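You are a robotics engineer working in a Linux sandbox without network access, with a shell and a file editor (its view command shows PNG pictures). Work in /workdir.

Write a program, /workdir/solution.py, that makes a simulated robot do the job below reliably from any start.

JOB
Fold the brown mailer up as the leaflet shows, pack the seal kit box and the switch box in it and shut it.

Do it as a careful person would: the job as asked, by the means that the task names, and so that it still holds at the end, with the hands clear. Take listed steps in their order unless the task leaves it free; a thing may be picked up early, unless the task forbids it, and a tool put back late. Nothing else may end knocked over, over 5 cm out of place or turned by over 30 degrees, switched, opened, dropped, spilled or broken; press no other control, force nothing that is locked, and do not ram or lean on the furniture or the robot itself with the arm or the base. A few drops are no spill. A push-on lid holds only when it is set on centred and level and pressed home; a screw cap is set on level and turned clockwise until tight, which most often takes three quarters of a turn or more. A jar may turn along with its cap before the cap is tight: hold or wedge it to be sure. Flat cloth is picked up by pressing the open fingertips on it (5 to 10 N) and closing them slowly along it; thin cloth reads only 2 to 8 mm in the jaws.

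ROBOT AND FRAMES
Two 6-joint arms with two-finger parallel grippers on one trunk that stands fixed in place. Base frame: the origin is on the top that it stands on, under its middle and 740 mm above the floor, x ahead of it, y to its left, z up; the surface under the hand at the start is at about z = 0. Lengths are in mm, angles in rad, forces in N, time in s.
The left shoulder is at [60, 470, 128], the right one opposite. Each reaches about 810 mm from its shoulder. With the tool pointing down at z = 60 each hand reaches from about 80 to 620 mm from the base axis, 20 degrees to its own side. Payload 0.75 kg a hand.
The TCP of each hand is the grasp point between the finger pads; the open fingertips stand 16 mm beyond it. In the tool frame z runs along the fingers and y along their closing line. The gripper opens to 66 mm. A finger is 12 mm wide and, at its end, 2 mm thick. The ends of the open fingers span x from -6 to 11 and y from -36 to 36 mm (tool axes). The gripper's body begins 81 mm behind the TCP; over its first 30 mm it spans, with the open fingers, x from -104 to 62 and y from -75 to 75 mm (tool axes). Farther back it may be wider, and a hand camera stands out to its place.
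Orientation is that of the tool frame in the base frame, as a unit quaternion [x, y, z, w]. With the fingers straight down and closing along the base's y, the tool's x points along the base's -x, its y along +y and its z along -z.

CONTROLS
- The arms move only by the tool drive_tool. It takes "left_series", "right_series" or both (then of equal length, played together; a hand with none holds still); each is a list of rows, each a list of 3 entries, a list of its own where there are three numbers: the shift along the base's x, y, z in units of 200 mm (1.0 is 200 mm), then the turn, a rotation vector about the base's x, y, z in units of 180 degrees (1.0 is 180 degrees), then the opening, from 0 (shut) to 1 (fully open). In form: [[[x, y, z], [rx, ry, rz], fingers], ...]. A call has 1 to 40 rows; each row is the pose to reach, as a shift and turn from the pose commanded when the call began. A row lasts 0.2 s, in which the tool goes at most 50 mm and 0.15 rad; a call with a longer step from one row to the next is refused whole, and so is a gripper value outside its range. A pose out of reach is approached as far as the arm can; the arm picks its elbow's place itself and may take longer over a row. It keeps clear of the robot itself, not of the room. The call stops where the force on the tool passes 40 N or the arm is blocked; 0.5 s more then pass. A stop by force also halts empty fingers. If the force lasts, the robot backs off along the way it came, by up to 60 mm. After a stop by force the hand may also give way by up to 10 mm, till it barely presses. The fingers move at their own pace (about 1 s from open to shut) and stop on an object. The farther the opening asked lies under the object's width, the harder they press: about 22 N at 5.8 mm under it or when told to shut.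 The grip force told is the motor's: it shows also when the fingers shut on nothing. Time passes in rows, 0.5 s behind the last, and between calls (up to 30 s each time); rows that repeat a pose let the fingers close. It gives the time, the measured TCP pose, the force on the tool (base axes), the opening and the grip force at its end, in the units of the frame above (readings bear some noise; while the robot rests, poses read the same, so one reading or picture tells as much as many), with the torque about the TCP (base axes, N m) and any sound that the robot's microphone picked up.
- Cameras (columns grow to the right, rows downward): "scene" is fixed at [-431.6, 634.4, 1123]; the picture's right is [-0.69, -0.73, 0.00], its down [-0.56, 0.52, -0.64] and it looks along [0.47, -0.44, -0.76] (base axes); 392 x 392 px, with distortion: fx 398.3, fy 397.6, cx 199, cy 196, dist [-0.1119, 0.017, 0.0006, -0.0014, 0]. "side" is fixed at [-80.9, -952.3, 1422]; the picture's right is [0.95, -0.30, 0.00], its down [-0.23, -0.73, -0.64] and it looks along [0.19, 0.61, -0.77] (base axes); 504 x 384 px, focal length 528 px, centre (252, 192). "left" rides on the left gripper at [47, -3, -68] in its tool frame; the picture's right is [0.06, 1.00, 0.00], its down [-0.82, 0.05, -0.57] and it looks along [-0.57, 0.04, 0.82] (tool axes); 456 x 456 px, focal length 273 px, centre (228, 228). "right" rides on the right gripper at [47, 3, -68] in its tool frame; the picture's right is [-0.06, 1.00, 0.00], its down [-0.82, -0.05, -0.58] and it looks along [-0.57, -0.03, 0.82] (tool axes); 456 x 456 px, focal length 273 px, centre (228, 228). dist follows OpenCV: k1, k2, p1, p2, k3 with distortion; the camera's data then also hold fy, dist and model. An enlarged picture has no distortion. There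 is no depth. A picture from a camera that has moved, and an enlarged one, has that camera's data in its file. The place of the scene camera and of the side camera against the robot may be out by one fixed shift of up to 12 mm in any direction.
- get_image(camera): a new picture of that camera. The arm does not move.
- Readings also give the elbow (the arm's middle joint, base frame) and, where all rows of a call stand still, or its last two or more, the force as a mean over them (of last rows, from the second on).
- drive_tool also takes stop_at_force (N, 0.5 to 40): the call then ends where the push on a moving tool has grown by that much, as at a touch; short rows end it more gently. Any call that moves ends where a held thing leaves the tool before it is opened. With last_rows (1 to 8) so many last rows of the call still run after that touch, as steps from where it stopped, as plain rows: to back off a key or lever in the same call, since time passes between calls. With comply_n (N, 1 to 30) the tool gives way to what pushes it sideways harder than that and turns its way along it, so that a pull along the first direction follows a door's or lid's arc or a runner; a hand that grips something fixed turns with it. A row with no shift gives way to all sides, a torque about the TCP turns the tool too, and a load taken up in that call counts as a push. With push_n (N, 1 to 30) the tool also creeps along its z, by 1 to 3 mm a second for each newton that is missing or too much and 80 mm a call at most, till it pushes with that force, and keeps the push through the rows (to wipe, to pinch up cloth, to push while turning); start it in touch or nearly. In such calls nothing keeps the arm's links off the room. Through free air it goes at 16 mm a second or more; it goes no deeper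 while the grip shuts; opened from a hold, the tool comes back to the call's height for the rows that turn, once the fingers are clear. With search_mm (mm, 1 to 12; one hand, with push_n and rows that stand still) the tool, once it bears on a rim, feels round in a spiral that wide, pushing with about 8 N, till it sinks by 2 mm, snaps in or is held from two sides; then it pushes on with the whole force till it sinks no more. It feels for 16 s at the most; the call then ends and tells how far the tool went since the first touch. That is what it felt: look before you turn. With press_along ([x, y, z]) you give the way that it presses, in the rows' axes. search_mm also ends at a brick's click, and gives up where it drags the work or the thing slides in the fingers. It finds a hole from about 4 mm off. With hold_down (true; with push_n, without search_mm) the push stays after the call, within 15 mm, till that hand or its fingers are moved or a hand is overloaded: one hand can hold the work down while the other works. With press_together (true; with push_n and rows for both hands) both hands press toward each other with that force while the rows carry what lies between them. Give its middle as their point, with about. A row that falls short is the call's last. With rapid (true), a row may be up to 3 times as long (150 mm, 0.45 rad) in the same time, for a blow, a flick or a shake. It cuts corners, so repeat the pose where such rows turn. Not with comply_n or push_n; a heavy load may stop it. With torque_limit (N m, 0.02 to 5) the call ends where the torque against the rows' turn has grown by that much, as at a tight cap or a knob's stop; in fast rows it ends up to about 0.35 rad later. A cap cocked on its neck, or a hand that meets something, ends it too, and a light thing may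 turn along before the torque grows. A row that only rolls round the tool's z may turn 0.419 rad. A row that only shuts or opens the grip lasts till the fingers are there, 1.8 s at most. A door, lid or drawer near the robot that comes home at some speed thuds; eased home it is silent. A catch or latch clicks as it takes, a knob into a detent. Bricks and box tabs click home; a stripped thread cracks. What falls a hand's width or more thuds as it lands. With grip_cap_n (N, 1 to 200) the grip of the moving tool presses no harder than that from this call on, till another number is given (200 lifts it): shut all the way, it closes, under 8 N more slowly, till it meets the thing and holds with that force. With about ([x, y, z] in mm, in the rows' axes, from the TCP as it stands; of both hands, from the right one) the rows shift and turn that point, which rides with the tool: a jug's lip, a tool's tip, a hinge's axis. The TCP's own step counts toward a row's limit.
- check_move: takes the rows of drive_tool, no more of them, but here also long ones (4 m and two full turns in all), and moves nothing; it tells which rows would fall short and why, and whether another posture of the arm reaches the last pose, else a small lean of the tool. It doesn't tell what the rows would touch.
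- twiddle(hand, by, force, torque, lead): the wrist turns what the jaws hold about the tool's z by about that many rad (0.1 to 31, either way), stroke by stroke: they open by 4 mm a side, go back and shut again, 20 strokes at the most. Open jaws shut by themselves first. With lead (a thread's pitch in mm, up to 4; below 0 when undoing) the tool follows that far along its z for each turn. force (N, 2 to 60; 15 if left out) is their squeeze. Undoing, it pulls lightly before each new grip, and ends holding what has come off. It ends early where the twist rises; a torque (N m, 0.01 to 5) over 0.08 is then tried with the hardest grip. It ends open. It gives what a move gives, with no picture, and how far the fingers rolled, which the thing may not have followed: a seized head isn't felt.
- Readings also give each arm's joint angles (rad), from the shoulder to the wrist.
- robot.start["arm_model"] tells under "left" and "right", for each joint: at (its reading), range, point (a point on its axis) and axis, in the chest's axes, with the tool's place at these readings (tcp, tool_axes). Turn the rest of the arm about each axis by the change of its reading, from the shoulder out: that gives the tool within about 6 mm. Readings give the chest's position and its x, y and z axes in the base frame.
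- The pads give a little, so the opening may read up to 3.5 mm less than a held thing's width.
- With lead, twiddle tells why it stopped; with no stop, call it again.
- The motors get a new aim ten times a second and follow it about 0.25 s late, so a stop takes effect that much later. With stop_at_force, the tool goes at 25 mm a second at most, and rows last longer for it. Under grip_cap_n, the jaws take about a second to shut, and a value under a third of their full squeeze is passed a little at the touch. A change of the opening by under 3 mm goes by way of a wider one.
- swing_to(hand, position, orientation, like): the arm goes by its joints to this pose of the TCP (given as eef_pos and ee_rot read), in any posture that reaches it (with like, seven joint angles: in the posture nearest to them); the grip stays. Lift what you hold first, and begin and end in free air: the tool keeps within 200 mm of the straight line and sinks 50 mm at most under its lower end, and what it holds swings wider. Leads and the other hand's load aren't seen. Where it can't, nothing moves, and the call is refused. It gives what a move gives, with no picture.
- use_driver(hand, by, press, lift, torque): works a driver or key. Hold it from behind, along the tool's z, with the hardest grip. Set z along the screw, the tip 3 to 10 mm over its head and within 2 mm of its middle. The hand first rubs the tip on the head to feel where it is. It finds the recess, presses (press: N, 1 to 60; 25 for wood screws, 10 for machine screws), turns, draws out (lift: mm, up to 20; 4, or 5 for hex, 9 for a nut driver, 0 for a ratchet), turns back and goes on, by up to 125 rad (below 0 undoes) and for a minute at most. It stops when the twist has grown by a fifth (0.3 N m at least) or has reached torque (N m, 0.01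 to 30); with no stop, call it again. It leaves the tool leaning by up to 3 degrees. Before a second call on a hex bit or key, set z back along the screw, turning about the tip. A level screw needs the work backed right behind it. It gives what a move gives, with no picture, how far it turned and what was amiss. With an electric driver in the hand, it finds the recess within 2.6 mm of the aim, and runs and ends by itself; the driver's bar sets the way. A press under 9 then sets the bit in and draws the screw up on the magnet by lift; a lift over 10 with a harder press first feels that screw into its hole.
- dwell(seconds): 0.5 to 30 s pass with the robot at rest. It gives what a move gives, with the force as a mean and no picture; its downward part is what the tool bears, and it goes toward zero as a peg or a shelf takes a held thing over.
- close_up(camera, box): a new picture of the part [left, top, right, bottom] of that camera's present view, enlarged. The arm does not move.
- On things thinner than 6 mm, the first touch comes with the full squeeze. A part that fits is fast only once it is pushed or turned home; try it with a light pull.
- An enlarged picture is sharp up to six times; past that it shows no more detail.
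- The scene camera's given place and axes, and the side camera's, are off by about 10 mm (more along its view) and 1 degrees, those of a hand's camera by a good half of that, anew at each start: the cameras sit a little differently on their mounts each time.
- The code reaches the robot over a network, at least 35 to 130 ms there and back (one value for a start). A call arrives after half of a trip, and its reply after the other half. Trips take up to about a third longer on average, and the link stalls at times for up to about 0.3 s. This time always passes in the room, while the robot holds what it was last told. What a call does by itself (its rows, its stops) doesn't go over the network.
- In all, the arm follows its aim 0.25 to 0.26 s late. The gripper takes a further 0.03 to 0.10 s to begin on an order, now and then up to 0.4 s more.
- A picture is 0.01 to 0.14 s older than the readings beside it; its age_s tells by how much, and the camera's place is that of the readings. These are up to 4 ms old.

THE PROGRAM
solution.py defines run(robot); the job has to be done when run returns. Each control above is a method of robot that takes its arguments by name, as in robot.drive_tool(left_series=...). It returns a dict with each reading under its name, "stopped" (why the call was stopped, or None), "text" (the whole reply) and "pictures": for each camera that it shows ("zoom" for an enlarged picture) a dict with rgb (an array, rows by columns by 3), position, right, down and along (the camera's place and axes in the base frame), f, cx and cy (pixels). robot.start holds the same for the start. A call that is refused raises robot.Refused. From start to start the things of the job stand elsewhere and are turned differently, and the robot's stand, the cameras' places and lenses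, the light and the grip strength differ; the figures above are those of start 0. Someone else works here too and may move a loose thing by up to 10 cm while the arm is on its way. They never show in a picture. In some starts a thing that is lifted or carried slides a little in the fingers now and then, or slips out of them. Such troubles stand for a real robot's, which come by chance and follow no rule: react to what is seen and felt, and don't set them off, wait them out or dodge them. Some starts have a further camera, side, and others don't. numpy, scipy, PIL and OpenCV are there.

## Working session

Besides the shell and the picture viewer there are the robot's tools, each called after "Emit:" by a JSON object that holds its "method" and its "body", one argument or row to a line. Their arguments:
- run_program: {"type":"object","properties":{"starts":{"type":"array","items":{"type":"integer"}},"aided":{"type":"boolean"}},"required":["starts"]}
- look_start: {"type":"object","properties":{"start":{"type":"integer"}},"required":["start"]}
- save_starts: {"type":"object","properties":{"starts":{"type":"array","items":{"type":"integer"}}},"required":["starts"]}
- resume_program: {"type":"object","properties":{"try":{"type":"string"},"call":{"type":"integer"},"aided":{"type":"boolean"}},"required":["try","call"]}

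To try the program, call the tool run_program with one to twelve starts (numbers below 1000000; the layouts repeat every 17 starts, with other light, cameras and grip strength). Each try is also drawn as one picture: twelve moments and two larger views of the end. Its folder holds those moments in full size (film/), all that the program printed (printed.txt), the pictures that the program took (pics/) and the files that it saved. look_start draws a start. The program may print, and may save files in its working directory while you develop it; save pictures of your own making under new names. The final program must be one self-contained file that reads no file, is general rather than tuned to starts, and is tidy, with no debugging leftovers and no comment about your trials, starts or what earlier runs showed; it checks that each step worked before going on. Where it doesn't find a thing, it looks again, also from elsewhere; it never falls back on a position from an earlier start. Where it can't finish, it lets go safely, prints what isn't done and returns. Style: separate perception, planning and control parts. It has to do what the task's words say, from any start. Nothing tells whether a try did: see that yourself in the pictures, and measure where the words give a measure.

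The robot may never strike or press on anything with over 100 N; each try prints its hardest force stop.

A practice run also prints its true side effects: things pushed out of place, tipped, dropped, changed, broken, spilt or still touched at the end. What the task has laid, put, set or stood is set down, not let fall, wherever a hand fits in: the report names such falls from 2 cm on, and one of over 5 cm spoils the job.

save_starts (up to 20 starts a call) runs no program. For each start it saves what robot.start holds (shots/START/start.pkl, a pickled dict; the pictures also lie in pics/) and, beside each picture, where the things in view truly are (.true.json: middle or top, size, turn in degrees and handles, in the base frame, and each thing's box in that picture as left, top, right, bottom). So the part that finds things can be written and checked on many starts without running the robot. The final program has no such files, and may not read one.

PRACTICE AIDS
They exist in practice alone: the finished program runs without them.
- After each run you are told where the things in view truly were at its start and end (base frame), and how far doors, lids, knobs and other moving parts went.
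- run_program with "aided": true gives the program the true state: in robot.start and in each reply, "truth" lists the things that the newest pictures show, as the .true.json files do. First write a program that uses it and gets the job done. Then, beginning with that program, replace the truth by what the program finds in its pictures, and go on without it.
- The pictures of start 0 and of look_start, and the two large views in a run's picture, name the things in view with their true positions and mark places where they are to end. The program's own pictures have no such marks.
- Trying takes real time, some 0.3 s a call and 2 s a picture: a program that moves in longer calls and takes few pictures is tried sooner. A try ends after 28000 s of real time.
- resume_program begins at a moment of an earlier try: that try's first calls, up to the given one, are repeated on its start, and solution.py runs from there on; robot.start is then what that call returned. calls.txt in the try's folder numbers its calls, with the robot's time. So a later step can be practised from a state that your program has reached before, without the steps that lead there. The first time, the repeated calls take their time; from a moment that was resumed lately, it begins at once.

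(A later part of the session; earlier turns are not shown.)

```bash
cd /workdir; cat src/40_planner.py src/50_motion.py
```

```text
# =============================================================== planning

def finger_corners(gap, side):
    return np.array([(2.5 + a * min(6 + 0.305 * d, 27), side * (gap / 2 + y), 16 - d)
                     for d in (0, 70, 90) for a in (-1, 1) for y in (0.087 * d, 2 + 0.4 * d)])


HAND_PARTS = [cuboid((-28, 28), (-75, 75), (-81, -111)), cuboid((35, 66), (-20, 20), (-60, -100)),
              cuboid((-110, -20), (-25, 25), (-81, -150)), cuboid((-35, 35), (-35, 35), (-111, -215))]
HAND_POINTS = np.vstack([surface_points(part, 14) for part in HAND_PARTS])
FINGER_POINTS = surface_points(finger_corners(0, 1), 9)
MAST_RADIUS, MAST_FOOT, LINK_RADIUS, SHOULDER_RADIUS = 25.0, 50.0, 38.0, 105.0
Plan = namedtuple('Plan', 'hand flipped margin option')


def outline_distances(outline, origin=400):
    picture = np.ones((2 * origin, 2 * origin), np.uint8)
    cv2.fillPoly(picture, [np.round(np.array(outline)[:, ::-1] + origin).astype(np.int32)], 0)
    return distance_transform_edt(picture).astype(np.float32)


PANEL_DISTANCES = {name: outline_distances(panel.outline) for name, panel in PANELS.items()}


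def panel_distance(mailer, name, points):
    R, t = mailer.frame(name)
    local = (points - t) @ R
    index = np.clip(np.round(local[:, :2]).astype(int) + 400, 0, 799)
    beside = PANEL_DISTANCES[name][index[:, 0], index[:, 1]]
    return np.hypot(beside, np.maximum(np.abs(local[:, 2] - CARD / 2) - CARD, 0))


def hand_points(P, R, gap):
    """Points on the gripper's body, and points on its fingers."""
    finger = FINGER_POINTS + (0, gap / 2, 0)
    return P + HAND_POINTS @ R.T, P + np.vstack([finger, finger * (1, -1, 1)]) @ R.T


def link_points(hand, q):
    start, elbow, wrist = linkage(hand, q)[2][[0, 2, 3]]
    return np.vstack([np.linspace(start, elbow, 8)[3:], np.linspace(elbow, wrist, 10)])


class Planner:
    """Rates hand paths by their room from joint limits, the robot, the mailer and other things."""

    def __init__(self, arms, table=None):
        self.arms = arms
        self.table = table

    def other_arm(self, hand):
        arm = self.arms[OTHER[hand]]
        return (cKDTree(np.vstack(hand_points(*arm.pose(arm.q), arm.gap))[::2]),
                cKDTree(link_points(arm.hand, arm.q)))

    def room(self, hand, q, gap, mailer, touched=(), other=None):
        """Distances (mm) from the arm to all that it must keep off; the fingers may touch some panels."""
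        body, fingers = hand_points(*self.arms[hand].pose(q), gap)
        whole, links = np.vstack([body, fingers]), link_points(hand, q)
        from_mast = np.hypot(whole[:, 0], whole[:, 1]) - np.where(whole[:, 2] < 100, MAST_FOOT, MAST_RADIUS)
        from_shoulder = np.hypot(whole[:, 0] - 60, np.abs(whole[:, 1]) - 470) + np.maximum(whole[:, 2] - 220, 0)
        room = {'table': body[:, 2].min() if 'base' in touched else whole[:, 2].min(),
                'mast': min(from_mast.min(), np.hypot(links[:, 0], links[:, 1]).min() - MAST_RADIUS - LINK_RADIUS) - 8,
                'shoulder': min(from_shoulder.min() - SHOULDER_RADIUS, (2.7 - q[2]) * 100)}
        if self.table is not None:
            room['things'] = min(self.table.room(body if 'things' in touched else whole),
                                 self.table.room(links) - LINK_RADIUS)
        if other is not None:
            sparse = whole[::3]
            room['other arm'] = min(other[0].query(sparse, distance_upper_bound=150)[0].min(),
                                    other[0].query(links, distance_upper_bound=150)[0].min() - LINK_RADIUS,
                                    other[1].query(sparse, distance_upper_bound=150)[0].min() - LINK_RADIUS, 100) - 10
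        for name in CREASES if mailer is not None else ():
            R, t = mailer.frame(name)
            if R[2, 2] > 0.998 and abs(mailer.point(name, *PANELS[name].outline[0])[2]) < 6:
                continue
            distance = panel_distance(mailer, name, body if name in touched else whole)
            room[name] = distance.min() - 0.5 * np.count_nonzero(distance == 0)
        return room

    def margins(self, hand, ways, flipped, touched=(), other=None):
        """The least room of each kind along a path, with the joints' room reckoned in mm too."""
        least, before, halved = {}, None, ways[:1]
        for a, b in zip(ways, ways[1:]):
            halved += [between(a, b, 0.5), b] if np.trace(b.R @ a.R.T) < 1 else [b]
        for w in halved:
            q = self.arms[hand].joints(w.P, w.R, flipped)
            if q is None or (before is not None and np.abs(q - before).max() > 2.5):
                return {'reach': -100.0}
            before = q
            room = self.room(hand, q, w.gap, w.mailer, ('base', *touched), other)
            spare = min((q - JOINT_LOW).min(), (JOINT_HIGH - q).min()) - 0.03
            room['joints'] = min(100 * spare, 400 * spare, 100 * (q[2] - 0.53))
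            room['wrist'] = (abs(q[4]) - 0.18) * 80
            for kind, value in room.items():
                least[kind] = min(least.get(kind, np.inf), value)
        return least

    @staticmethod
    def soft_least(margins):
        values = np.minimum(list(margins.values()), 40.0)
        return -5.0 * np.log(np.exp(-values / 5.0).sum())

    def choose(self, options, path_of, touched=(), beside_other=False):
        """The best of the options. Each begins with a hand; path_of(*option) gives its waypoints."""
        best = None
        for option in options:
            hand, ways = option[0], path_of(*option)
            other = self.other_arm(hand) if beside_other else None
            for flipped in (False, True):
                margin = self.soft_least(self.margins(hand, ways, flipped, touched, other))
                if best is None or margin > best.margin:
                    best = Plan(hand, flipped, margin, option)
        return best

    def raised(self, hand, q, height, radius=None, bearing=None):
        """q with the wrist moved up to a height, and drawn in or round if asked."""
        offset = linkage(hand, q)[2][3] - shoulder(hand)
        up = max(offset[2], height - shoulder(hand)[2])
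        out = min(np.hypot(*offset[:2]), 470.0, np.sqrt(max(575 ** 2 - up ** 2, 0))) if radius is None else radius
        angle = np.arctan2(offset[1], offset[0]) if bearing is None else -SIGN[hand] * bearing
        wrist = shoulder(hand) + (out * np.cos(angle), out * np.sin(angle), up)
        first = reach_wrist(hand, wrist)
        return q if first is None else np.r_[first, q[3:]]

    def backed_off(self, hand, q):
        """q with the hand drawn back along its own length, if the arm can do that."""
        P, R = linkage(hand, q)[:2]
        back = solve_joints(hand, P - 70 * R[:, 2], R, q[4] < 0)
        fits = back is not None and np.abs(back - q).max() < 0.6 and (back > JOINT_LOW).all() and (back < JOINT_HIGH).all()
        return back if fits else q

    def routes(self, hand, start, goal):
        """Ways from one posture to another, the plainest first, each a list of postures with the goal last."""
        for first, last in ((start, goal), (self.backed_off(hand, start), self.backed_off(hand, goal))):
            detours = [[]]
            for height in (340, 440, 520):
                a, b = self.raised(hand, first, height), self.raised(hand, last, height)
                detours += [[a], [b], [a, b]]
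            for bearing in (0.4, -0.1):
                c, d = (self.raised(hand, q, 480, 330, bearing) for q in (first, last))
                detours += [[c, d], [self.raised(hand, first, 480), c, d, self.raised(hand, last, 480)]]
            for detour in detours:
                route = [start, first, *detour, last, goal]
                yield [b for a, b in zip(route, route[1:]) if np.abs(b - a).max() > 1e-3]

    def route(self, hand, goal, gap, mailer, touched=()):
        """Postures to swing through that keep the arm clear; only near its ends may the way be tight."""
        start, other = self.arms[hand].q, self.other_arm(hand)

        def clearance(q):
            return min(self.room(hand, q, gap, mailer, touched, other).values())

        ends = [(q, clearance(q) - 3) for q in (start, goal)]
        best = (-np.inf, None)
        for route in self.routes(hand, start, goal):
            spare = np.inf
            for q in tween([start, *route], 0.08)[1:-1]:
                wanted = min(25.0, *(room + 40 * np.abs(q - end).max() for end, room in ends))
                spare = min(spare, clearance(q) - wanted)
                if spare <= best[0]:
                    break
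            if spare >= 0:
                return route
            if spare > best[0]:
                best = (spare, route)
        if best[0] < -20:
            raise Mishap(f'no clear way for the {hand} arm')
        return best[1]


# =============================================================== control

class Rig:
    """Moves the arms along waypoints given in the true base frame."""

    def __init__(self, robot):
        self.robot = robot
        self.reading = robot.start
        self.arms = {hand: Arm(hand) for hand in SIGN}
        self.planner = Planner(self.arms)
        self.heard = ''
        self.adrift = set(SIGN)
        for hand, arm in self.arms.items():
            arm.rest_at(self.joints(hand))

    def joints(self, hand):
        return np.array(self.reading[f'{hand}_joint angles'])[[0, 1, 3, 4, 5, 6]]

    def gap(self, hand):
        return self.reading[f'{hand}_finger_gap']

    def here(self, hand):
        arm = self.arms[hand]
        return Way(*arm.pose(arm.q), arm.gap, None)

    def call(self, control, hands=(), loose=False, **arguments):
        """One call to the robot. With `loose`, card that slips from the fingers is no mishap."""
        try:
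            self.reading = getattr(self.robot, control)(**arguments)
        except self.robot.Refused as refusal:
            self.give_up(hands, f'{control} was refused: {refusal}')
        self.heard += self.reading['text']
        stopped = self.reading['stopped']
        if stopped:
            self.adrift = set(SIGN)
        if (stopped and not (loose and 'left the tool' in stopped)) or 'out of reach' in self.reading['text']:
            self.give_up(hands, stopped or 'a pose was out of reach')

    def give_up(self, hands, why):
        for hand in hands:
            self.arms[hand].rest_at(self.joints(hand))
            self.adrift.add(hand)
        raise Mishap(why)

    def order(self, hand, joints):
        """Command a posture outright. This also gives an arm a known command again after a stop."""
        P, R = linkage(hand, joints)[:2]
        self.call('swing_to', [hand], hand=hand, position=P.tolist(),
                  orientation=Rotation.from_matrix(R).as_quat().tolist(), like=[*joints[:2], 0.0, *joints[2:]])
        self.arms[hand].commanded = joints
        self.adrift.discard(hand)

    def wait(self, seconds):
        for _ in range(-(-seconds // 30)):
            self.call('dwell', seconds=min(seconds, 30))

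    def swing(self, hand, goal):
        """Joint-space move, in pieces short enough for the tool to keep near its straight line."""
        arm = self.arms[hand]
        path = np.array([linkage(hand, q)[0] for q in np.linspace(arm.q, goal, 9)])
        bulge = np.linalg.norm(path - np.linspace(path[0], path[-1], 9), axis=1).max()
        if bulge > 150 or path[:, 2].min() < min(path[0, 2], path[-1, 2]) - 35:
            self.swing(hand, (arm.q + goal) / 2)
            return self.swing(hand, goal)
        self.order(hand, arm.order_for(goal))

    def travel(self, hand, w, flipped, mailer, touched=()):
        """Through free air to a waypoint; the grip stays as it is."""
        goal = self.arms[hand].joints(w.P, w.R, flipped)
        if goal is None:
            raise Mishap('a pose is out of reach')
        self.travel_to(hand, goal, mailer, touched)

    def travel_to(self, hand, goal, mailer, touched=()):
        if np.abs(goal - self.arms[hand].q).max() > 0.01:
            for q in self.planner.route(hand, goal, self.arms[hand].gap, mailer, touched):
                self.swing(hand, q)

    def follow(self, hand, ways, step=20.0, turn=7.0, hold=0, **options):
        """Along straight lines through the waypoints, by at most `step` mm and `turn` degrees a row."""
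        arm = self.arms[hand]
        flipped = arm.q[4] + arm.errors[4] < 0
        last, q, targets = self.here(hand), arm.q, []
        for w in ways:
            goal = arm.joints(w.P, w.R, flipped)
            if goal is None:
                raise Mishap('a pose is out of reach')
            spin = np.degrees(np.linalg.norm(rotvec(w.R @ last.R.T)))
            n = int(max(np.linalg.norm(w.P - last.P) / step, spin / turn, np.abs(goal - q).max() / 0.2) - 1e-3) + 1
            targets += [(arm.joints(*between(last, w, k / n)[:2], flipped), w.gap) for k in range(1, n + 1)]
            last, q = w, goal
        if any(q is None for q, _ in targets):
            raise Mishap('a path leaves the reach of the arm')
        rows, q0 = [], arm.commanded
        for q, gap in targets + targets[-1:] * hold:
            q = arm.order_for(q)
            (P0, R0), (P, R) = linkage(hand, q0)[:2], linkage(hand, q)[:2]
            n = int(max(np.linalg.norm(P - P0) / 46, np.linalg.norm(rotvec(R @ R0.T)) / 0.14)) + 1
            rows += [(q0 + (q - q0) * k / n, gap) for k in range(1, n + 1)]
            q0 = q
        self.play(hand, rows, **options)

    def play(self, hand, rows, **options):
        """Send postures and openings to an arm; after a harmless stop, go on from the row that it ended in."""
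        arm = self.arms[hand]
        while rows:
            for stopped in sorted(self.adrift, key=hand.__eq__):
                self.order(stopped, self.arms[stopped].commanded)
            (P0, R0), series = linkage(hand, arm.commanded)[:2], []
            for q, arm.gap in rows[:20]:
                P, R = linkage(hand, q)[:2]
                series.append([((P - P0) / 200).tolist(), (rotvec(R @ R0.T) / np.pi).tolist(), arm.gap / FULL_GAP])
            self.call('drive_tool', [hand], **{f'{hand}_series': series}, **options)
            row = re.search(r'row (\d+)', self.reading['stopped'] or '')
            played = int(row.group(1)) if row else len(series)
            arm.commanded, rows = rows[played - 1][0], rows[played - (played > 1 and bool(row)):]

    def grip(self, hand, gap, force=200):
        self.follow(hand, [self.here(hand)._replace(gap=gap)], hold=3, grip_cap_n=force, loose=True)

    def open(self, hand):
        if self.arms[hand].gap < FULL_GAP:
            self.grip(hand, FULL_GAP)

    def rise(self, hand, bearing):
        """Up out of everything's way, and round to a bearing from the shoulder (rad, inward)."""
        q = self.planner.raised(hand, self.arms[hand].q, 560)
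        high = self.planner.raised(hand, q, 560, 260, bearing)
        for goal in (q, np.r_[high[:3], 0.0, np.pi - 0.1 - high[1] - high[2], 0.0]):
            if np.abs(goal - self.arms[hand].q).max() > 0.05:
                self.swing(hand, goal)

    def push(self, hand, force):
        """From the next move on, the fingertips push with this force (N) on what they touch."""
        self.arms[hand].push = force

    def press(self, hand, newtons):
        self.push(hand, -newtons * UP)

    def feel(self, hand, w, point):
        """Touch down at a waypoint; how much higher than planned a point of the tool came to rest."""
        self.follow(hand, [shifted(w, 6 * UP), shifted(w, 2 * UP)])
        self.press(hand, 10)
        self.follow(hand, [shifted(w, -UP)], hold=1)
        P, R = self.arms[hand].pose(self.joints(hand))
        self.press(hand, 0)
        self.follow(hand, [shifted(w, 7 * UP)])
        return (P + R @ point - w.P - w.R @ point)[2]
```

```bash
cd /workdir; cat src/65_eyes.py src/70_paths.py
```

```text
CAMERA_IN_TOOL = np.array([47.0, 0.0, -68.0])
ARM_ERROR_SPREAD = np.array([0.03, 0.01, 0.01, 0.05, 0.05, 0.05] + [0.01] * 3 + [6] * 3 + [0.005] * 3 + [6, 6, 2])


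def camera_of(picture):
    axes = np.column_stack([picture['right'], picture['down'], picture['along']])
    return np.array(picture['position'], float), Rotation.from_matrix(axes).as_matrix()


def view_way(target, distance, elevation, bearing, roll=0.0):
    """The hand's camera looks at a target past the open fingers."""
    body = np.array([cos(elevation) * cos(bearing), cos(elevation) * sin(bearing), sin(elevation)])
    R = aim(body, -UP) @ yawed(roll) @ rot_y(np.radians(24))
    return way(np.asarray(target) + distance * body, R, FULL_GAP, None, CAMERA_IN_TOOL)


class Eyes:
    """Takes the pictures, and knows where each camera truly is."""

    def __init__(self, rig):
        self.rig, self.planner = rig, rig.planner
        pictures = rig.robot.start['pictures']
        self.whole = {name: pictures[name] for name in ('scene', 'side') if name in pictures}
        self.fixed = {name: camera_of(picture) for name, picture in self.whole.items()}
        self.mounts = {}
        for hand in SIGN:
            (P, R), (position, axes) = linkage(hand, rig.joints(hand))[:2], camera_of(pictures[hand])
            self.mounts[hand] = (R.T @ (position - P), R.T @ axes)

    def hand_camera(self, hand, q, errors):
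        (P, R), (offset, axes) = self.rig.arms[hand].pose(q, errors), self.mounts[hand]
        return P + R @ (offset + errors[9:12]), R @ rotation(errors[6:9]) @ axes

    def hand_view(self, hand):
        self.rig.call('dwell', seconds=0.6)
        picture = self.rig.robot.get_image(camera=hand)['pictures'][hand]
        return View(picture, *self.hand_camera(hand, self.rig.joints(hand), self.rig.arms[hand].errors))

    def fixed_view(self, name, points=None):
        """An enlarged picture of some points, or of all that the camera sees."""
        whole = self.whole[name]
        size = np.array(whole['rgb'].shape[1::-1])
        low, high = np.zeros(2), size
        if points is not None:
            pixels = View(whole, *self.fixed[name]).project(points)
            low, high = np.clip(pixels.min(0) - 20, 0, size - 60), np.clip(pixels.max(0) + 20, 60, size)
        reply = self.rig.robot.close_up(camera=name, box=[int(edge) for edge in (*low, *high)])
        return View(reply['pictures']['zoom'], *self.fixed[name])

    def watch(self, hand, ways, mailer):
        """A picture from the first of the waypoints that the hand has room for."""
        other = self.planner.other_arm(hand)
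        rooms = [min(25, *self.planner.margins(hand, [w._replace(mailer=mailer)], False, (), other).values())
                 for w in ways]
        if max(rooms) < 5:
            raise Mishap(f'the {hand} hand has no room to look')
        self.rig.travel(hand, ways[int(np.argmax(rooms))], False, mailer)
        self.rig.open(hand)
        return self.hand_view(hand)

    def survey(self, turn):
        """Pictures of the whole table, with both hands high above it."""
        views = []
        for bearing in (1.1 + turn, 0.1 + turn):
            for hand in SIGN:
                self.rig.open(hand)
                self.rig.rise(hand, bearing)
            views += [self.hand_view(hand) for hand in SIGN]
            views += [self.fixed_view(name) for name in self.fixed]
        return views

    def calibration_postures(self, hand, blank, count):
        """Postures, as unlike as can be, from which the hand's camera sees much of the blank's outline."""
        arm, other = self.rig.arms[hand], self.planner.other_arm(hand)
        outline = placed_points(panel_frames(blank), EDGE_PANEL, EDGE_POINT)
        outline = outline[np.isinf(first_hits(panel_frames(blank), blank.at(0, 0, 900), outline + 4 * EDGE_OUT @ blank.axes.T)[1])]
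        random, postures = np.random.default_rng(0), []
        for _ in range(2500):
            u, v, *pose = random.uniform((-40, -120, 230, 45, 0, -180), (230, 120, 400, 88, 360, 180))
            w = view_way(blank.at(u, v, 0), *pose)
            q = arm.joints(w.P, w.R, False)
            if q is None or abs(q[3]) > 1.7 or not 0.6 < q[2] < 2.4 or w.P[0] < 70:
                continue
            position, axes = self.hand_camera(hand, q, arm.errors)
            x, y, z = ((outline - position) @ axes).T
            shown = np.count_nonzero((np.abs(x) < 0.8 * z) & (y > -0.8 * z) & (y < 0.7 * z - 1.3 * np.minimum(np.abs(x), 0.6 * z)))
            if shown > 210 and min(self.planner.margins(hand, [w], False, (), other).values()) > 35:
                postures.append(q)
        if len(postures) < count:
            raise Mishap(f'the {hand} hand cannot look at the blank')
        chosen, left = [arm.q], np.array(postures)
        for _ in range(count):
            spacing = np.min([np.linalg.norm((left - q) * (2, 2, 2, 1, 1, 0.6), axis=1) for q in chosen], axis=0)
            chosen.append(left[spacing.argmax()])
        tour = [chosen.pop(0)]
        while chosen:
            tour.append(chosen.pop(int(np.argmin([np.abs(q - tour[-1]).max() for q in chosen]))))
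        return tour[1:]

    def solve_arms(self, shots, blank):
        """Set the arms' errors from the cameras' places relative to the blank; gives the blank's true place."""
        def errors(x, hand):
            return x[3:21] if hand == 'left' else x[21:]

        def misses(x):
            moved = Mailer(*x[:3])
            turn, out = blank.axes @ moved.axes.T, []
            for hand, q, view, whitening in shots:
                position, axes = self.hand_camera(hand, q, errors(x, hand))
                position = blank.at(0, 0, 0) + turn @ (position - moved.at(0, 0, 0))
                out.append(whitening @ np.r_[rotvec(view.axes @ (turn @ axes).T), view.position - position])
            return np.concatenate(out)

        mean = x = np.r_[blank.x, blank.y, blank.yaw, np.zeros(36)]
        for scale in (300, 60, 15, 6, 3):
            x, _ = settle(misses, np.full(6 * len(shots), scale ** 2), x, mean,
                          np.r_[50, 50, 10, ARM_ERROR_SPREAD, ARM_ERROR_SPREAD], scale)
        if np.median(np.abs(misses(x))) > 2.5:
            raise Mishap('the pictures of the blank do not agree')
        for hand, arm in self.rig.arms.items():
            arm.errors = errors(x, hand)
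        return Mailer(*x[:3])

    def calibrate(self, attempt):
        """Find the flat blank, and use it as a target to find the errors of arms and cameras."""
        views = self.survey(-0.25 * attempt)
        blank = locate(Mailer(200, 0, 0), views, 450, 180, 8.0)
        self.planner.table = Table(views, blank)
        shots, views = [], []
        for hand in SIGN:
            for q in self.calibration_postures(hand, blank, 14):
                try:
                    self.rig.travel_to(hand, q, None)
                except Mishap:
                    continue
                view = self.hand_view(hand)
                views.append((hand, self.rig.joints(hand), view))
                information = view.align(blank, 20)
                if information is not None:
                    noise = np.linalg.inv(information) + np.diag([0.001 ** 2] * 3 + [0.3 ** 2] * 3)
                    shots.append((*views[-1], np.linalg.cholesky(np.linalg.inv(noise)).T))
            if sum(shot[0] == hand for shot in shots) < 8:
                raise Mishap(f'the {hand} camera did not see the blank well')
            self.rig.rise(hand, 0.1)
        blank = self.solve_arms(shots, blank)
        for name in list(self.fixed):
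            view = self.fixed_view(name, face_points(blank))
            if view.align(blank, 12) is None or np.linalg.norm(view.position - self.fixed[name][0]) > 50:
                del self.fixed[name]
            else:
                self.fixed[name] = (view.position, view.axes)
        for hand, q, view in views:
            view.position, view.axes = self.hand_camera(hand, q, self.rig.arms[hand].errors)
        views = [view for _, _, view in views] + self.survey(0.0)
        self.planner.table = Table(views, blank)
        return blank, views

    def mailer(self, guesses, doubtful=()):
        """The mailer as it is now; where the pictures are unclear, they are taken again from elsewhere."""
        guess, views = guesses[0], []
        points = face_points(guess)
        target = (*(points[:, :2].min(0) + points[:, :2].max(0)) / 2, 30.0)
        for bearings in ((100, 115, 85, 130, 70, 150), (135, 150, 70, 115, 100, 85), None):
            try:
                for hand, s in SIGN.items() if bearings else ():
                    ways = [view_way(target, distance, elevation, s * bearing)
                            for distance, elevation in ((430, 56), (450, 47), (400, 66)) for bearing in bearings]
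                    views.append(self.watch(hand, ways, guess))
                views += [self.fixed_view(name, points) for name in self.fixed] if bearings else self.survey(0.0)
            except Mishap as mishap:
                print(f'looking at the mailer: {mishap}')
                continue
            state = fitted(guesses, views, doubtful)
            if share_found(state, views) > 0.55:
                return state
        raise Mishap('the mailer is not where or how it should be')

    def has_moved(self, mailer):
        """Whether the fixed cameras show the mailer elsewhere than it was last seen."""
        views = [self.fixed_view(name, face_points(mailer)) for name in self.fixed]
        return bool(views) and is_elsewhere(mailer, views)

    def box(self, guess, mailer):
        """A close look from above at a box that was seen or left at about this place; None if it is not there."""
        hand = 'left' if guess.y > 0 else 'right'
        side = np.degrees(np.arctan2(*(shoulder(hand)[:2] - (guess.x, guess.y))[::-1]))
        ways = [view_way((guess.x, guess.y, guess.floor), 300, elevation, side + turn)
                for elevation in (72, 60, 48) for turn in (0, -30, 30, -60, 60, -110, 110, -150, 150)]
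        view = self.watch(hand, ways, mailer)
        offsets = np.arange(-150, 150, 4.0)
        spot = spot_box(guess.name, [view], sheet(guess.x + offsets, guess.y + offsets, 0.0), guess.floor)
        return spot and fit_box(spot, view)

# =============================================================== hand paths for the folds

Grasp = namedtuple('Grasp', 'panel point slant facing')


def pinch_way(mailer, grasp, gap=0.0):
    """The fingers pinch a panel at a point; the hand lies in the panel's plane, toward `slant`."""
    R, _ = mailer.frame(grasp.panel)
    body = np.array([cos(grasp.slant), sin(grasp.slant), 0.0])
    return way(mailer.point(grasp.panel, *grasp.point), R @ aim(body, grasp.facing * np.cross(UP, body)), gap, mailer)


def fold_ways(mailer, grasp, creases, keys, step=6.0):
    """The pinched panel is led through the key angles of the creases."""
    return [pinch_way(mailer.bent(dict(zip(creases, key))), grasp) for key in tween(keys, step)]


def ear_grasp(side, end, height, out, slant, facing=1):
    s, e = SIGN[side], END[end]
    return Grasp(f'{side} {end} ear', (e * (WALL_U + height), s * (EAR_V + out)),
                 np.degrees(np.arctan2(s * cos(slant), e * sin(slant))), facing * s * e)


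WORK_PLACE = (288.0, 0.0, 0.0)
# Angles of an end wall and of the ear that it is led by.
LIFTING, BENDING = [(0, 48), (20, 40), (55, 18)], [(68, 11), (90, 0), (148, -16)]
RAISING_TOUCHES = ['left wing', 'right wing'] + [f'{side} {end} ear' for side in SIGN for end in END]


def raising_ways(mailer, end, hand, slant, facing, step=6.0):
    """Ways that lift an end wall where it lies, that bend it over at the work place, and that stand it up.

    The place allows for the slide and turn that the bending gives the base.
    """
    grasp, creases = ear_grasp(hand, end, 34, 38, slant, facing), (end, f'{hand} {end} ear')
    placed = mailer.placed(WORK_PLACE[0] + 8 * END[end], WORK_PLACE[1], 4 * SIGN[hand] * END[end])
    return (fold_ways(mailer, grasp, creases, LIFTING, step), fold_ways(placed, grasp, creases, BENDING, step),
            fold_ways(placed, grasp, creases, BENDING[:0:-1], step))


def plan_raising(planner, mailer, end, hands=SIGN, slants=(32, 40, 50)):
    def path(*option):
        lifting, bending, _ = raising_ways(mailer, end, *option, 20)
        return [backed(lifting[0], 70)] + lifting + bending

    return planner.choose(product(hands, slants, (1, -1)), path, RAISING_TOUCHES)


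def least_room(table, states):
    return min(table.room(face_points(state) + 10 * UP) for state in states)


def turning_pivot(table, blank):
    """The point of a blank that lies the wrong way round, about which it turns with the most room."""
    return max(product((40, 10, 90), (0, -40, 40)),
               key=lambda pivot: min(least_room(table, blank.swivelling(pivot, -blank.yaw)[2:]), 30))


def starting_place(planner, blank):
    """The nearest place that the flat blank can be slid to, where a hand has room to raise its back wall."""
    def is_free(place):
        swept = blank.sliding_to(place)
        return (least_room(planner.table, swept[1:]) > min(15.0, least_room(planner.table, [blank]) - 2)
                and planner.table.carries(np.array([state.at(90, 0, 0) for state in swept])))

    here = (blank.x, blank.y, blank.yaw)
    places = [(x, y, blank.yaw) for x in range(60, 201, 20) for y in range(-175, 176, 25)]
    places.sort(key=lambda place: np.hypot(place[0] - blank.x, place[1] - blank.y))
    best = (-np.inf, here)
    for place in filter(lambda place: place == here or is_free(place), [here] + places):
        margin = plan_raising(planner, blank.placed(*place), 'back').margin
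        if margin > (-7.5 if place == here else -2):
            return place
        best = max(best, (margin + 4 * (place == here), place))
    return best[1]


def is_at(mailer, place, shift, turn):
    return np.hypot(mailer.x - place[0], mailer.y - place[1]) < shift and abs(wrapped(mailer.yaw - place[2])) < turn


def sliding_way(place, heading, lean, gap, mailer):
    """Both open fingertips stand on something flat; the hand leans toward its heading."""
    return way(place, yawed(heading) @ rot_y(np.radians(lean)) @ aim(UP, (1, 0, 0)), gap, mailer)


SPAN = 63.0


def span_way(mailer, ear, facing, tilt, outward, height, gap=SPAN):
    """One fingertip stands by a flat ear's crease, the other at its free edge; tilting lifts the edge."""
    s, e = PANELS[ear].outward[1], END[PANELS[ear].parent]
    R = mailer.axes @ aim((0, -s * sin(tilt), cos(tilt)), (facing, 0, 0))
    place = mailer.at(90 * e, s * (EAR_EDGE_V + outward - SPAN), height)
    return way(place, R, gap, mailer, fingertip(SPAN, s * facing))


def side_wall_state(mailer, side, outer, roll):
    return mailer.bent({f'{side} outer': outer, f'{side} top': roll / 2, f'{side} inner': roll / 2})


def flap_edge(mailer, side, u):
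    return mailer.point(f'{side} inner', u, SIGN[side] * (INNER_V + 66), 0)


def turned_about(w, pivot, axis, angle):
    turn = rotation(np.radians(angle) * axis)
    return w._replace(P=pivot + turn @ (w.P - pivot), R=turn @ w.R)


# Outer wall's angle, roll of the inner wall, the fingertip's distance from the inner wall's crease,
# the hand's elevation and its opening.
FLAP_UP = [(5, 2, 60, 42, 0), (14, 6, 58, 39, 0), (30, 14, 56, 34, 0), (56, 30, 56, 30, 0)]
ROLL_UP = [(22, 10, 56, 38, 0), (32, 14, 56, 34, 0), (46, 22, 56, 30, 0), (62, 36, 56, 31, 0)]
ROLL_OVER = [ROLL_UP[-1], (74, 55, 56, 37, 30), (80, 72, 52, 45, 66), (86, 90, 43, 53, 66)]
# Roll of the inner wall, the hand's elevation, and the outer fingertip's depth under the wall's top.
ROLL_DOWN = [(90, 53, 38), (108, 59, 41), (125, 67, 43), (145, 78, 45), (162, 88, 45)]
WALL_TOP = 69.5


def side_axes(side, facing, lean, elevation):
    """The hand points in at a side wall. As it comes upright it leans, to keep the wrist off its limit."""
    R = aim((0, SIGN[side] * cos(elevation), sin(elevation)), (facing, 0, 0))
    return R @ rot_y(np.radians(lean * np.clip((elevation - 60) / 24, 0, 1)))


def roll_way(mailer, side, facing, lean, u, outer, roll, reach, elevation, gap):
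    """The upper finger leads the inner wall by its back; the lower one comes to lie on the outer wall."""
    s = SIGN[side]
    state = side_wall_state(mailer, side, outer, roll)
    R = side_axes(side, facing, lean, elevation)
    place = state.point(f'{side} inner', u, s * (INNER_V + reach), 0)
    return way(place, mailer.axes @ R, gap, state, fingertip(gap, s * facing))


def clamp_way(mailer, side, facing, lean, u, elevation, depth, gap, inward=0.0):
    """The outer fingertip lies on the upright outer wall, at a depth under its top."""
    s, R = SIGN[side], side_axes(side, facing, lean, elevation)
    place = mailer.at(u, s * (OUTER_V + CARD / 2 - inward), WALL_TOP - depth)
    return way(place, mailer.axes @ R, gap, mailer, fingertip(gap, -s * facing))


def roll_down_way(mailer, side, facing, lean, u, roll, elevation, depth):
    """The two fingers close the inner wall against the outer one, which is kept firmly on its stop."""
    gap = (CARD / 2 + depth * sin(roll) - (INNER_V - TOP_V + CARD / 2) * cos(roll)) / sin(roll - elevation)
    state = side_wall_state(mailer, side, 90, roll)
    return clamp_way(state, side, facing, lean, u, elevation, depth, min(gap, FULL_GAP), 2.5)


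def brace_way(mailer, side, slope, gap, lift=0.0):
    """The flanks of the open fingers lie on the top corners of both ears of one side, clear of the wing."""
    s, swing, flare = SIGN[side], 8, 17
    corners = [mailer.point(f'{side} {end} ear', 126.5 * e, 128 * s) for end, e in END.items()]
    flank = np.array([0, -s * sin(slope), cos(slope)])
    along = np.array([-sin(swing), s * cos(slope) * cos(swing), sin(slope) * cos(swing)])
    R = mailer.axes @ aim(along * cos(flare) + flank * sin(flare), -flank)
    return way(np.mean(corners, 0) + lift * UP, R, gap, mailer, TIP + (14.2, 0, -27))


def wing_grasp(side, height, out, slant, facing):
    s = SIGN[side]
    return Grasp(f'{side} wing', (LID_U + height, s * (WING_V + out)), s * (90 - slant), facing)


def tuck_grasp(side, slant, facing):
    return Grasp('tuck', (TUCK_U + 36, 58 * SIGN[side]), SIGN[side] * slant, facing)


# The lid's and the tuck's angle, how far the hand leans toward the front, and its room from the lid.
TUCKING = [(0, 52, -8, 30), (38, 66, -8, 8), (48, 84, 4, 2), (52, 104, 14, 0), (54, 116, 20, -1), (68, 112, 26, -1)]
SHUTTING = [(68, 26), (80, 18), (90, 12)]


def lid_state(mailer, lid, tuck):
    """The mailer with its lid at an angle from upright."""
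    return mailer.bent({'lid': lid + 90 - mailer['back'], 'tuck': tuck})


def lid_axes(mailer, side, facing, lean, tilt):
    R = aim((-sin(tilt), 0, cos(tilt)), (0, facing, 0)) @ rot_y(np.radians(-lean * facing * SIGN[side]))
    return mailer.axes @ R


def tucking_way(mailer, side, facing, lean, lid, tuck, tilt, room):
    """The front fingertip lies on the tuck; the other closes in to meet the lid."""
    state, R = lid_state(mailer, lid, tuck), lid_axes(mailer, side, facing, lean, tilt)
    place = state.point('tuck', TUCK_U + 36, 28 * SIGN[side], 0)
    normal = state.frame('lid')[0][:, 2]
    gap = (state.point('lid', TUCK_U, 0, 0) - place) @ normal / min(facing * R[:, 1] @ normal, -0.01)
    gap = min(gap + room, FULL_GAP)
    return way(place, R, gap, state, fingertip(gap, -facing))


def shutting_way(mailer, side, facing, lean, lid, tilt, gap=FULL_GAP):
    """The rear fingertip lies on the lid, near the tuck."""
    state, R = lid_state(mailer, lid, 178 - lid), lid_axes(mailer, side, facing, lean, tilt)
    return way(state.point('lid', TUCK_U - 28, 28 * SIGN[side], 0), R, gap, state, fingertip(gap, facing))


def is_packed(box, mailer):
    """Whether a box lies in the mailer, clear of where the wings and the tuck go."""
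    u, v, _ = mailer.local(box_corners(box)).T
    return u.min() > -53 and u.max() < 64 and np.abs(v).max() < 82


def box_way(box, turn, height, gap, mailer=None):
    """The fingers stand on either side of a box, across its width, their tips at a height over its floor."""
    R = aim(UP, (cos(box.yaw + turn), sin(box.yaw + turn), 0))
    return way((box.x, box.y, box.floor + height), R, gap, mailer, TIP + (14, 0, 0))


def shoulder_offset(box):
    """From the nearer shoulder to a box, seen from above."""
    return (box.x, box.y) - shoulder('left' if box.y > 0 else 'right')[:2]


def folding_zone(course):
    """The outline of the table's part that the blank sweeps over on its course, and on to the work place."""
    states = course + [course[0].placed(*WORK_PLACE).bent({'back': 60})]
    points = np.vstack([face_points(state) for state in states] + [cuboid((300, 700), (-140, 140), (0,))])
    return cv2.convexHull(points[points[:, 2] < 60, :2].astype(np.float32))


def clearance(box, zone):
    return min(-cv2.pointPolygonTest(zone, (x, y), True) for x, y, _ in box_corners(box))


def is_free_for(table, box, room):
    return table.carries(box_corners(box)) and table.room(surface_points(box_corners(box), 20)) > room


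def parking_place(table, box, zone):
    """The nearest free place outside the zone, in easy reach of the hand on the box's side."""
    s = 1 if box.y > 0 else -1
    spots = [Box(box.name, x, s * y, 0.0, 0.0)
             for x in range(-40, 540, 20) for y in range(260, 800, 20)]
    spots = [spot for spot in spots if 250 < np.linalg.norm(shoulder_offset(spot)) < 480 and clearance(spot, zone) > 70]
    spots.sort(key=lambda spot: np.hypot(spot.x - box.x, spot.y - box.y))
    for spot in spots:
        if is_free_for(table, spot, 45):
            return spot
    raise Mishap(f'there is no place for the {box.name}')


def reachable_place(table, box):
    """Where a box that is too far or too near to be picked up can be slid to."""
    offset = shoulder_offset(box)
    radius = np.linalg.norm(offset)
    least = min(20.0, table.room(surface_points(box_corners(box), 20)) - 3)
    for share, turn in product((1, 0.6), (0, 20, -20, 40, -40, 60, -60)):
        length = share * (min(490 - radius, -50) if radius > 380 else max(270 - radius, 50)) / cos(turn)
        dx, dy = yawed(turn)[:2, :2] @ offset * length / radius
        swept = [box._replace(x=box.x + k * dx, y=box.y + k * dy) for k in (0.25, 0.5, 0.75, 1)]
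        if all(is_free_for(table, step, least) for step in swept):
            return swept[-1]
    raise Mishap(f'the {box.name} cannot be slid within reach')
```

```bash
cd /workdir; sed -n 1,330p src/80_job.py
```

```text
# =============================================================== the job

TRIES = 4
CARRY = 95.0
Step = namedtuple('Step', 'name done action creases')


class Job:
    def __init__(self, robot):
        self.rig = Rig(robot)
        self.planner = self.rig.planner
        self.eyes = Eyes(self.rig)
        self.mailer = None
        self.guesses = []

    def expect(self, angles, place=None):
        """What the next look may show, the latest guess first."""
        guess = (self.guesses or [self.mailer])[0].bent(angles)
        self.guesses.insert(0, guess.placed(*place) if place else guess)

    def look(self, doubtful=()):
        """See how the mailer is now; boxes that lie in it have moved with it."""
        before, table = self.mailer, self.planner.table
        self.mailer = self.eyes.mailer(self.guesses + [before], doubtful)
        self.guesses = []
        for box in list(table.boxes.values()):
            if box.floor > 0 and is_packed(box, before):
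                x, y, _ = self.mailer.at(*before.local((box.x, box.y, 0)))
                table.note(box._replace(x=x, y=y, yaw=box.yaw + self.mailer.yaw - before.yaw))

    def attempt(self, step):
        """Do a step and look at the outcome."""
        try:
            step.action()
        except Mishap as mishap:
            print(f'{step.name}: {mishap}')
            self.withdraw()
        self.look(step.creases)

    def work(self):
        """Always do the first step that is not done, so that one which came undone is done again."""
        tries = Counter()
        while True:
            step = next((step for step in self.steps() if not step.done), None)
            if step is None:
                return
            tries[step.name] += 1
            if tries[step.name] > TRIES:
                raise Unfinished(f'{step.name} keeps failing')
            self.attempt(step)

    def remaining(self):
        if self.mailer is None or len(self.planner.table.boxes) < len(BOX_SIZES):
            return 'the whole job'
        return ', '.join(step.name for step in self.steps() if not step.done)

    def withdraw(self):
        """Let go of whatever the hands touch, and draw them back."""
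        for hand, arm in self.rig.arms.items():
            self.rig.press(hand, 0)
            if self.rig.here(hand).P[2] < 260:
                for move in (lambda: self.let_go(hand, min(FULL_GAP, self.rig.gap(hand) + 16)),
                             lambda: self.lift_off(hand, 60)):
                    try:
                        move()
                    except Mishap as mishap:
                        print(f'drawing back: {mishap}')

    def get_ready(self):
        for attempt in range(TRIES):
            try:
                self.mailer, views = self.eyes.calibrate(attempt)
                for name in BOX_SIZES:
                    self.find_box(name, spot_box(name, views, Table.CELLS, 0.0))
                self.look()
                return
            except Mishap as mishap:
                print(f'getting ready: {mishap}')
        raise Unfinished('the mailer and the boxes were not all found')

    def find_box(self, name, guess):
        """Look closely where a box is thought to be; if it is not there, look over the whole table."""
        for attempt in range(TRIES):
            box = guess and self.eyes.box(guess, self.mailer)
            if box:
                self.planner.table.note(box)
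                return box
            guess = spot_box(name, self.eyes.survey(-0.25 * attempt), Table.CELLS, 0.0)
        raise Mishap(f'the {name} is not to be seen')

    def slide(self, plan, ways, newtons):
        """Press the fingertips on something, and draw it along."""
        rig, hand = self.rig, plan.hand
        rig.grip(hand, ways[0].gap)
        self.approach(plan, shifted(ways[0], 50 * UP))
        rig.follow(hand, [shifted(ways[0], height * UP) for height in (14, 5, 0)])
        rig.press(hand, newtons)
        rig.follow(hand, ways[:1])
        rig.push(hand, newtons * (0.3 * unit(ways[-1].P - ways[-2].P) - UP))
        rig.follow(hand, ways[1:], step=8, turn=3)
        self.lift_off(hand, 60)

    def slide_box(self, box):
        goal = reachable_place(self.planner.table.without(box.name), box)
        heading = np.degrees(np.arctan2(*shoulder_offset(box)[::-1]))

        def path(hand, turn, lean):
            return [sliding_way((at.x, at.y, box_corners(at)[:, 2].max()), heading + turn, lean, 24, self.mailer)
                    for at in (box, goal)]

        plan = self.choose(product(SIGN, (0, 180), range(-45, 46, 15)), path, ('things',))
        self.slide(plan, path(*plan.option), 7)
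        self.planner.table.note(goal)

    def slide_mailer(self, place):
        states = self.mailer.sliding_to(place)

        def path(hand, u, v, turn, every=3):
            return [sliding_way(state.at(u, v * SIGN[hand], CARD), state.yaw + turn, 0, FULL_GAP, state)
                    for state in states[:-1:every] + states[-1:]]

        spots = ((60, 0), (60, 55), (120, 0), (0, 40)) if self.mailer['back'] < 8 else ((-15, 0), (-15, 30))
        plan = self.choose([(hand, *spot, turn) for hand, spot, turn in product(SIGN, spots, range(0, 360, 45))], path)
        self.expect({}, place)
        self.slide(plan, path(*plan.option, 1), 16)

    def turn_blank(self, pivot):
        """One hand pins the blank to the table, and the other draws it round that point."""
        blank, table = self.mailer, self.planner.table
        hand = 'right' if blank.yaw > 0 else 'left'
        states = blank.swivelling(pivot, -np.clip(blank.yaw, -76, 76))

        def path(hand, spot, turn, every=3):
            return [sliding_way(state.at(*spot, CARD), state.yaw + turn, 0, 0, state)
                    for state in states[:-1:every] + states[-1:]]

        spots = [(u, s * v) for u, v in ((205, 55), (275, 45), (30, 205), (-30, 205), (-95, 120)) for s in (1, -1)]
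        spots = [spot for spot in spots if table.carries(np.array([state.at(*spot, 0) for state in states]))]
        self.hold_down(OTHER[hand], *pivot, 8)
        plan = self.choose(product([hand], spots, range(0, 360, 90)), path, (), True)
        self.expect({}, (states[-1].x, states[-1].y, states[-1].yaw))
        self.slide(plan, path(*plan.option, 1), 16)
        self.lift_off(OTHER[hand])

    def carry_mailer(self):
        """Take the mailer back to the work place by its standing front wall."""
        states = self.mailer.sliding_to(WORK_PLACE)

        def path(hand, v, slant, facing, every=3):
            grasp = Grasp('front', (-WALL_U - 46, v), 180 - slant * SIGN[hand], facing)
            ways = [pinch_way(state, grasp) for state in states[:-1:every] + states[-1:]]
            return [backed(ways[0], 70)] + ways

        plan = self.choose(product(SIGN, (-30, 30), (0, 15, 30), (1, -1)), path, ['front'])
        ways = path(*plan.option, 1)[1:]
        self.take_hold(plan, ways[0], 24)
        self.expect({}, WORK_PLACE)
        self.rig.follow(plan.hand, ways, step=10, turn=4)
        self.let_go(plan.hand)

    def move_box(self, box, stops_of):
        """Pick a box up and set it down; stops_of(turn) gives the places that it passes over, its goal last.

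        A box that lies out of reach for this is slid nearer first.
        """
        rig, table = self.rig, self.planner.table
        width = BOX_SIZES[box.name][1]

        def picking(hand, turn):
            return [box_way(box, turn, height, FULL_GAP, self.mailer) for height in (6, CARRY)]

        def path(hand, turn):
            stops = stops_of(turn)
            heights = [(box, 6), (box, CARRY)] + [(stop, CARRY) for stop in stops] + [(stops[-1], 6)]
            return [box_way(at, turn, height, width + 12, self.mailer) for at, height in heights]

        for _ in range(2):
            if self.planner.choose(product(SIGN, (0, 180)), picking, ('things',)).margin < -3:
                self.slide_box(box)
                box = self.find_box(box.name, table.boxes[box.name])
        plan = self.choose(product(SIGN, (0, 180)), path, ('things',))
        hand, turn = plan.option
        rig.open(hand)
        rig.travel(hand, box_way(box, turn, CARRY, FULL_GAP), plan.flipped, self.mailer)
        seen = fit_box(box, self.eyes.hand_view(hand))
        if seen is None or np.hypot(seen.x - box.x, seen.y - box.y) > 12:
            raise Mishap(f'the {box.name} has moved')
        box, stops = seen._replace(yaw=box.yaw + wrapped(seen.yaw - box.yaw, 180)), stops_of(turn)
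        goal = stops[-1]
        rig.follow(hand, [box_way(box, turn, height, width + 15) for height in (70, 40, 14, 5)])
        rig.grip(hand, 0, 18)
        rig.follow(hand, [box_way(at, turn, CARRY, 0) for at in (box, *stops)], step=25)
        if abs(rig.gap(hand) - width) > 6:
            raise Mishap(f'the {box.name} is not in the fingers')
        held = fit_box(goal._replace(floor=goal.floor + CARRY - 5), self.eyes.hand_view(hand)) or goal
        along = rig.here(hand).R[:, 0]
        slid = np.clip((held.x - goal.x, held.y - goal.y, 0) @ along, -8, 18) * along
        rig.follow(hand, [shifted(box_way(goal, turn, height, 0), -slid) for height in (CARRY, 70, 25, 10, 5)])
        rig.grip(hand, width + 9)
        table.note(goal)
        rig.follow(hand, [shifted(rig.here(hand), 115 * UP)], step=30)
        rig.open(hand)
        return fit_box(goal, self.eyes.hand_view(hand))

    def pack(self, name):
        """Lay a box in the mailer, lengthwise from front to back, beside the other one."""
        table, mailer = self.planner.table, self.mailer
        box = self.find_box(name, table.boxes[name])
        across = {other.name: mailer.local((other.x, other.y, 0))[1]
                  for other in table.boxes.values() if other is box or is_packed(other, mailer)}
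        own = np.sign(across.pop(name))
        side = -np.sign(*across.values()) if across else own

        def stops(turn):
            return [Box(name, *mailer.at(u, v, 0)[:2], mailer.yaw - turn, CARD) for u, v in ((-8, 230 * own), (4, 30 * side))]

        seen = self.move_box(box, stops)
        if seen is None:
            raise Mishap(f'the {name} is not where it was set down')
        table.note(seen)

    def clear_away(self, name, zone):
        """Move a box out of the room that the mailer needs."""
        table = self.planner.table
        box = self.find_box(name, table.boxes[name])
        if clearance(box, zone) <= 45:
            goal = parking_place(table.without(name), box, zone)
            self.move_box(box, lambda turn: [goal._replace(yaw=180 - turn)])
            self.find_box(name, goal)

    @staticmethod
    def fit(plan):
        if plan.margin < -15:
            raise Mishap('no hand has room for this')
        return plan

    def choose(self, options, path_of, touched=(), beside_other=False):
        return self.fit(self.planner.choose(options, path_of, touched, beside_other))

    def approach(self, plan, w):
        """Go to where a hand starts its work, and make sure that the mailer has not been moved meanwhile."""
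        self.rig.travel(plan.hand, w, plan.flipped, self.mailer)
        if self.eyes.has_moved(self.mailer):
            raise Mishap('the mailer has moved')

    def take_hold(self, plan, w, opening, thickness=CARD):
        """Bring the open fingers over a panel along their own length, and pinch it."""
        rig, hand = self.rig, plan.hand
        w = w._replace(gap=opening)
        self.approach(plan, backed(w, 70))
        rig.follow(hand, [backed(w, 60), backed(w, 45), backed(w, 30), w], step=15)
        rig.grip(hand, 0)
        if not thickness / 3 < rig.gap(hand) < thickness + 3:
            raise Mishap('the card is not between the fingers')

    def let_go(self, hand, opening=20.0):
        self.rig.grip(hand, opening)
        self.rig.follow(hand, [backed(self.rig.here(hand), 70)])

    def lift_ear(self, ear):
        """Bend a flat ear up between the fingertips of one hand, so that a finger fits under it."""
        rig, s = self.rig, PANELS[ear].outward[1]

        def path(hand, facing):
            return [span_way(self.mailer, ear, facing, *key) for key in ((0, 4, 90), (-3, 0, 3), (22, 0, 4), (43, 0, 4))]

        plan = self.choose(product(SIGN, (1, -1)), path, (ear,))
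        hand, facing = plan.option
        self.approach(plan, span_way(self.mailer, ear, facing, -6, 6, 70))
        rig.follow(hand, [span_way(self.mailer, ear, facing, -6, 6, 30)])
        outer = rig.feel(hand, span_way(self.mailer, ear, facing, -6, 6, SPAN * sin(6)), fingertip(SPAN, -s * facing))
        inner = rig.feel(hand, span_way(self.mailer, ear, facing, 2, 2, CARD), fingertip(SPAN, s * facing))
        level = np.degrees((outer - inner - CARD + 0.6) / SPAN)

        def at(tilt, outward, height, gap=SPAN):
            return span_way(self.mailer, ear, facing, level + tilt, outward, inner + height, gap)

        for tilt, nudge, hover in ((28, -3, 3.8), (45, -7, 6.0)):
            rig.follow(hand, [at(-0.7, nudge + 11, z) for z in (14, 8, hover)])
            rig.follow(hand, [at(-0.7, nudge, hover)], step=2)
            rig.press(hand, 20)
            rig.follow(hand, [at(0, nudge, 3)])
            rig.follow(hand, [at(0, nudge, 3, SPAN - 7)], grip_cap_n=5)
            rig.follow(hand, [at(a, nudge, 3 + 1.5 * sin(a), SPAN - 7 - 0.2 * a) for (a,) in tween([[0], [tilt]], 3)[1:]])
            rig.press(hand, 0)
            rig.follow(hand, [at(tilt, nudge, 8, FULL_GAP)])
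            rig.follow(hand, [at(tilt, nudge + 2, 30, FULL_GAP)])
        rig.follow(hand, [at(0, 2, 80, FULL_GAP)])
        self.expect({ear: 22})

    def raise_wall(self, end):
        """Raise the front or back wall by one of its ears, and bend it on till it stands by itself."""
        rig = self.rig
        side = self.fit(plan_raising(self.planner, self.mailer, end)).hand
        ear = f'{side} {end} ear'
        for _ in range(2):
            if self.mailer[ear] < 13 and self.mailer[end] < 12:
                self.lift_ear(ear)
                self.look([ear])
        plan = self.fit(plan_raising(self.planner, self.mailer, end, [side], (32, 36, 40, 45, 50)))
        lifting, bending, standing = raising_ways(self.mailer, end, *plan.option)
        self.take_hold(plan, lifting[0], FULL_GAP)
        self.expect({end: 25, ear: 20})
        rig.follow(side, lifting)
        self.expect({end: 85, ear: 0}, WORK_PLACE)
        if np.linalg.norm(bending[0].P - lifting[-1].P) > 15:
            rig.follow(side, [shifted(lifting[-1], 15 * UP), shifted(bending[0], 15 * UP)], step=12, turn=4)
        rig.follow(side, bending)
        rig.wait(25)
        rig.follow(side, standing)
        self.let_go(side)

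    def fold_ear(self, side, end):
        ear = f'{side} {end} ear'
        creases, start = (end, ear), (self.mailer[end], self.mailer[ear])
        keys = [start] + ([(78, 35), (80, 130)] if end == 'back' else [(88, 70), (88, 143)])

        def path(hand, grasp):
            ways = fold_ways(self.mailer, grasp, creases, keys, 10)
            return [backed(ways[0], 70)] + ways

        slants = (28, 40, 44, 48, 52) if end == 'back' else (60, 68, 75)
        grasps = [ear_grasp(side, end, height, out, slant, facing) for (height, out), slant, facing
                  in product(((44, 38), (34, 43), (50, 30)), slants, (1, -1))]
        plan = self.choose(product([side], grasps), path, (ear, f'{side} wing'))
        grasp = plan.option[1]
        ways = fold_ways(self.mailer, grasp, creases, keys)
        self.hold_down(OTHER[side], 0, -200 * SIGN[side])
        self.take_hold(plan, ways[0], 30)
```

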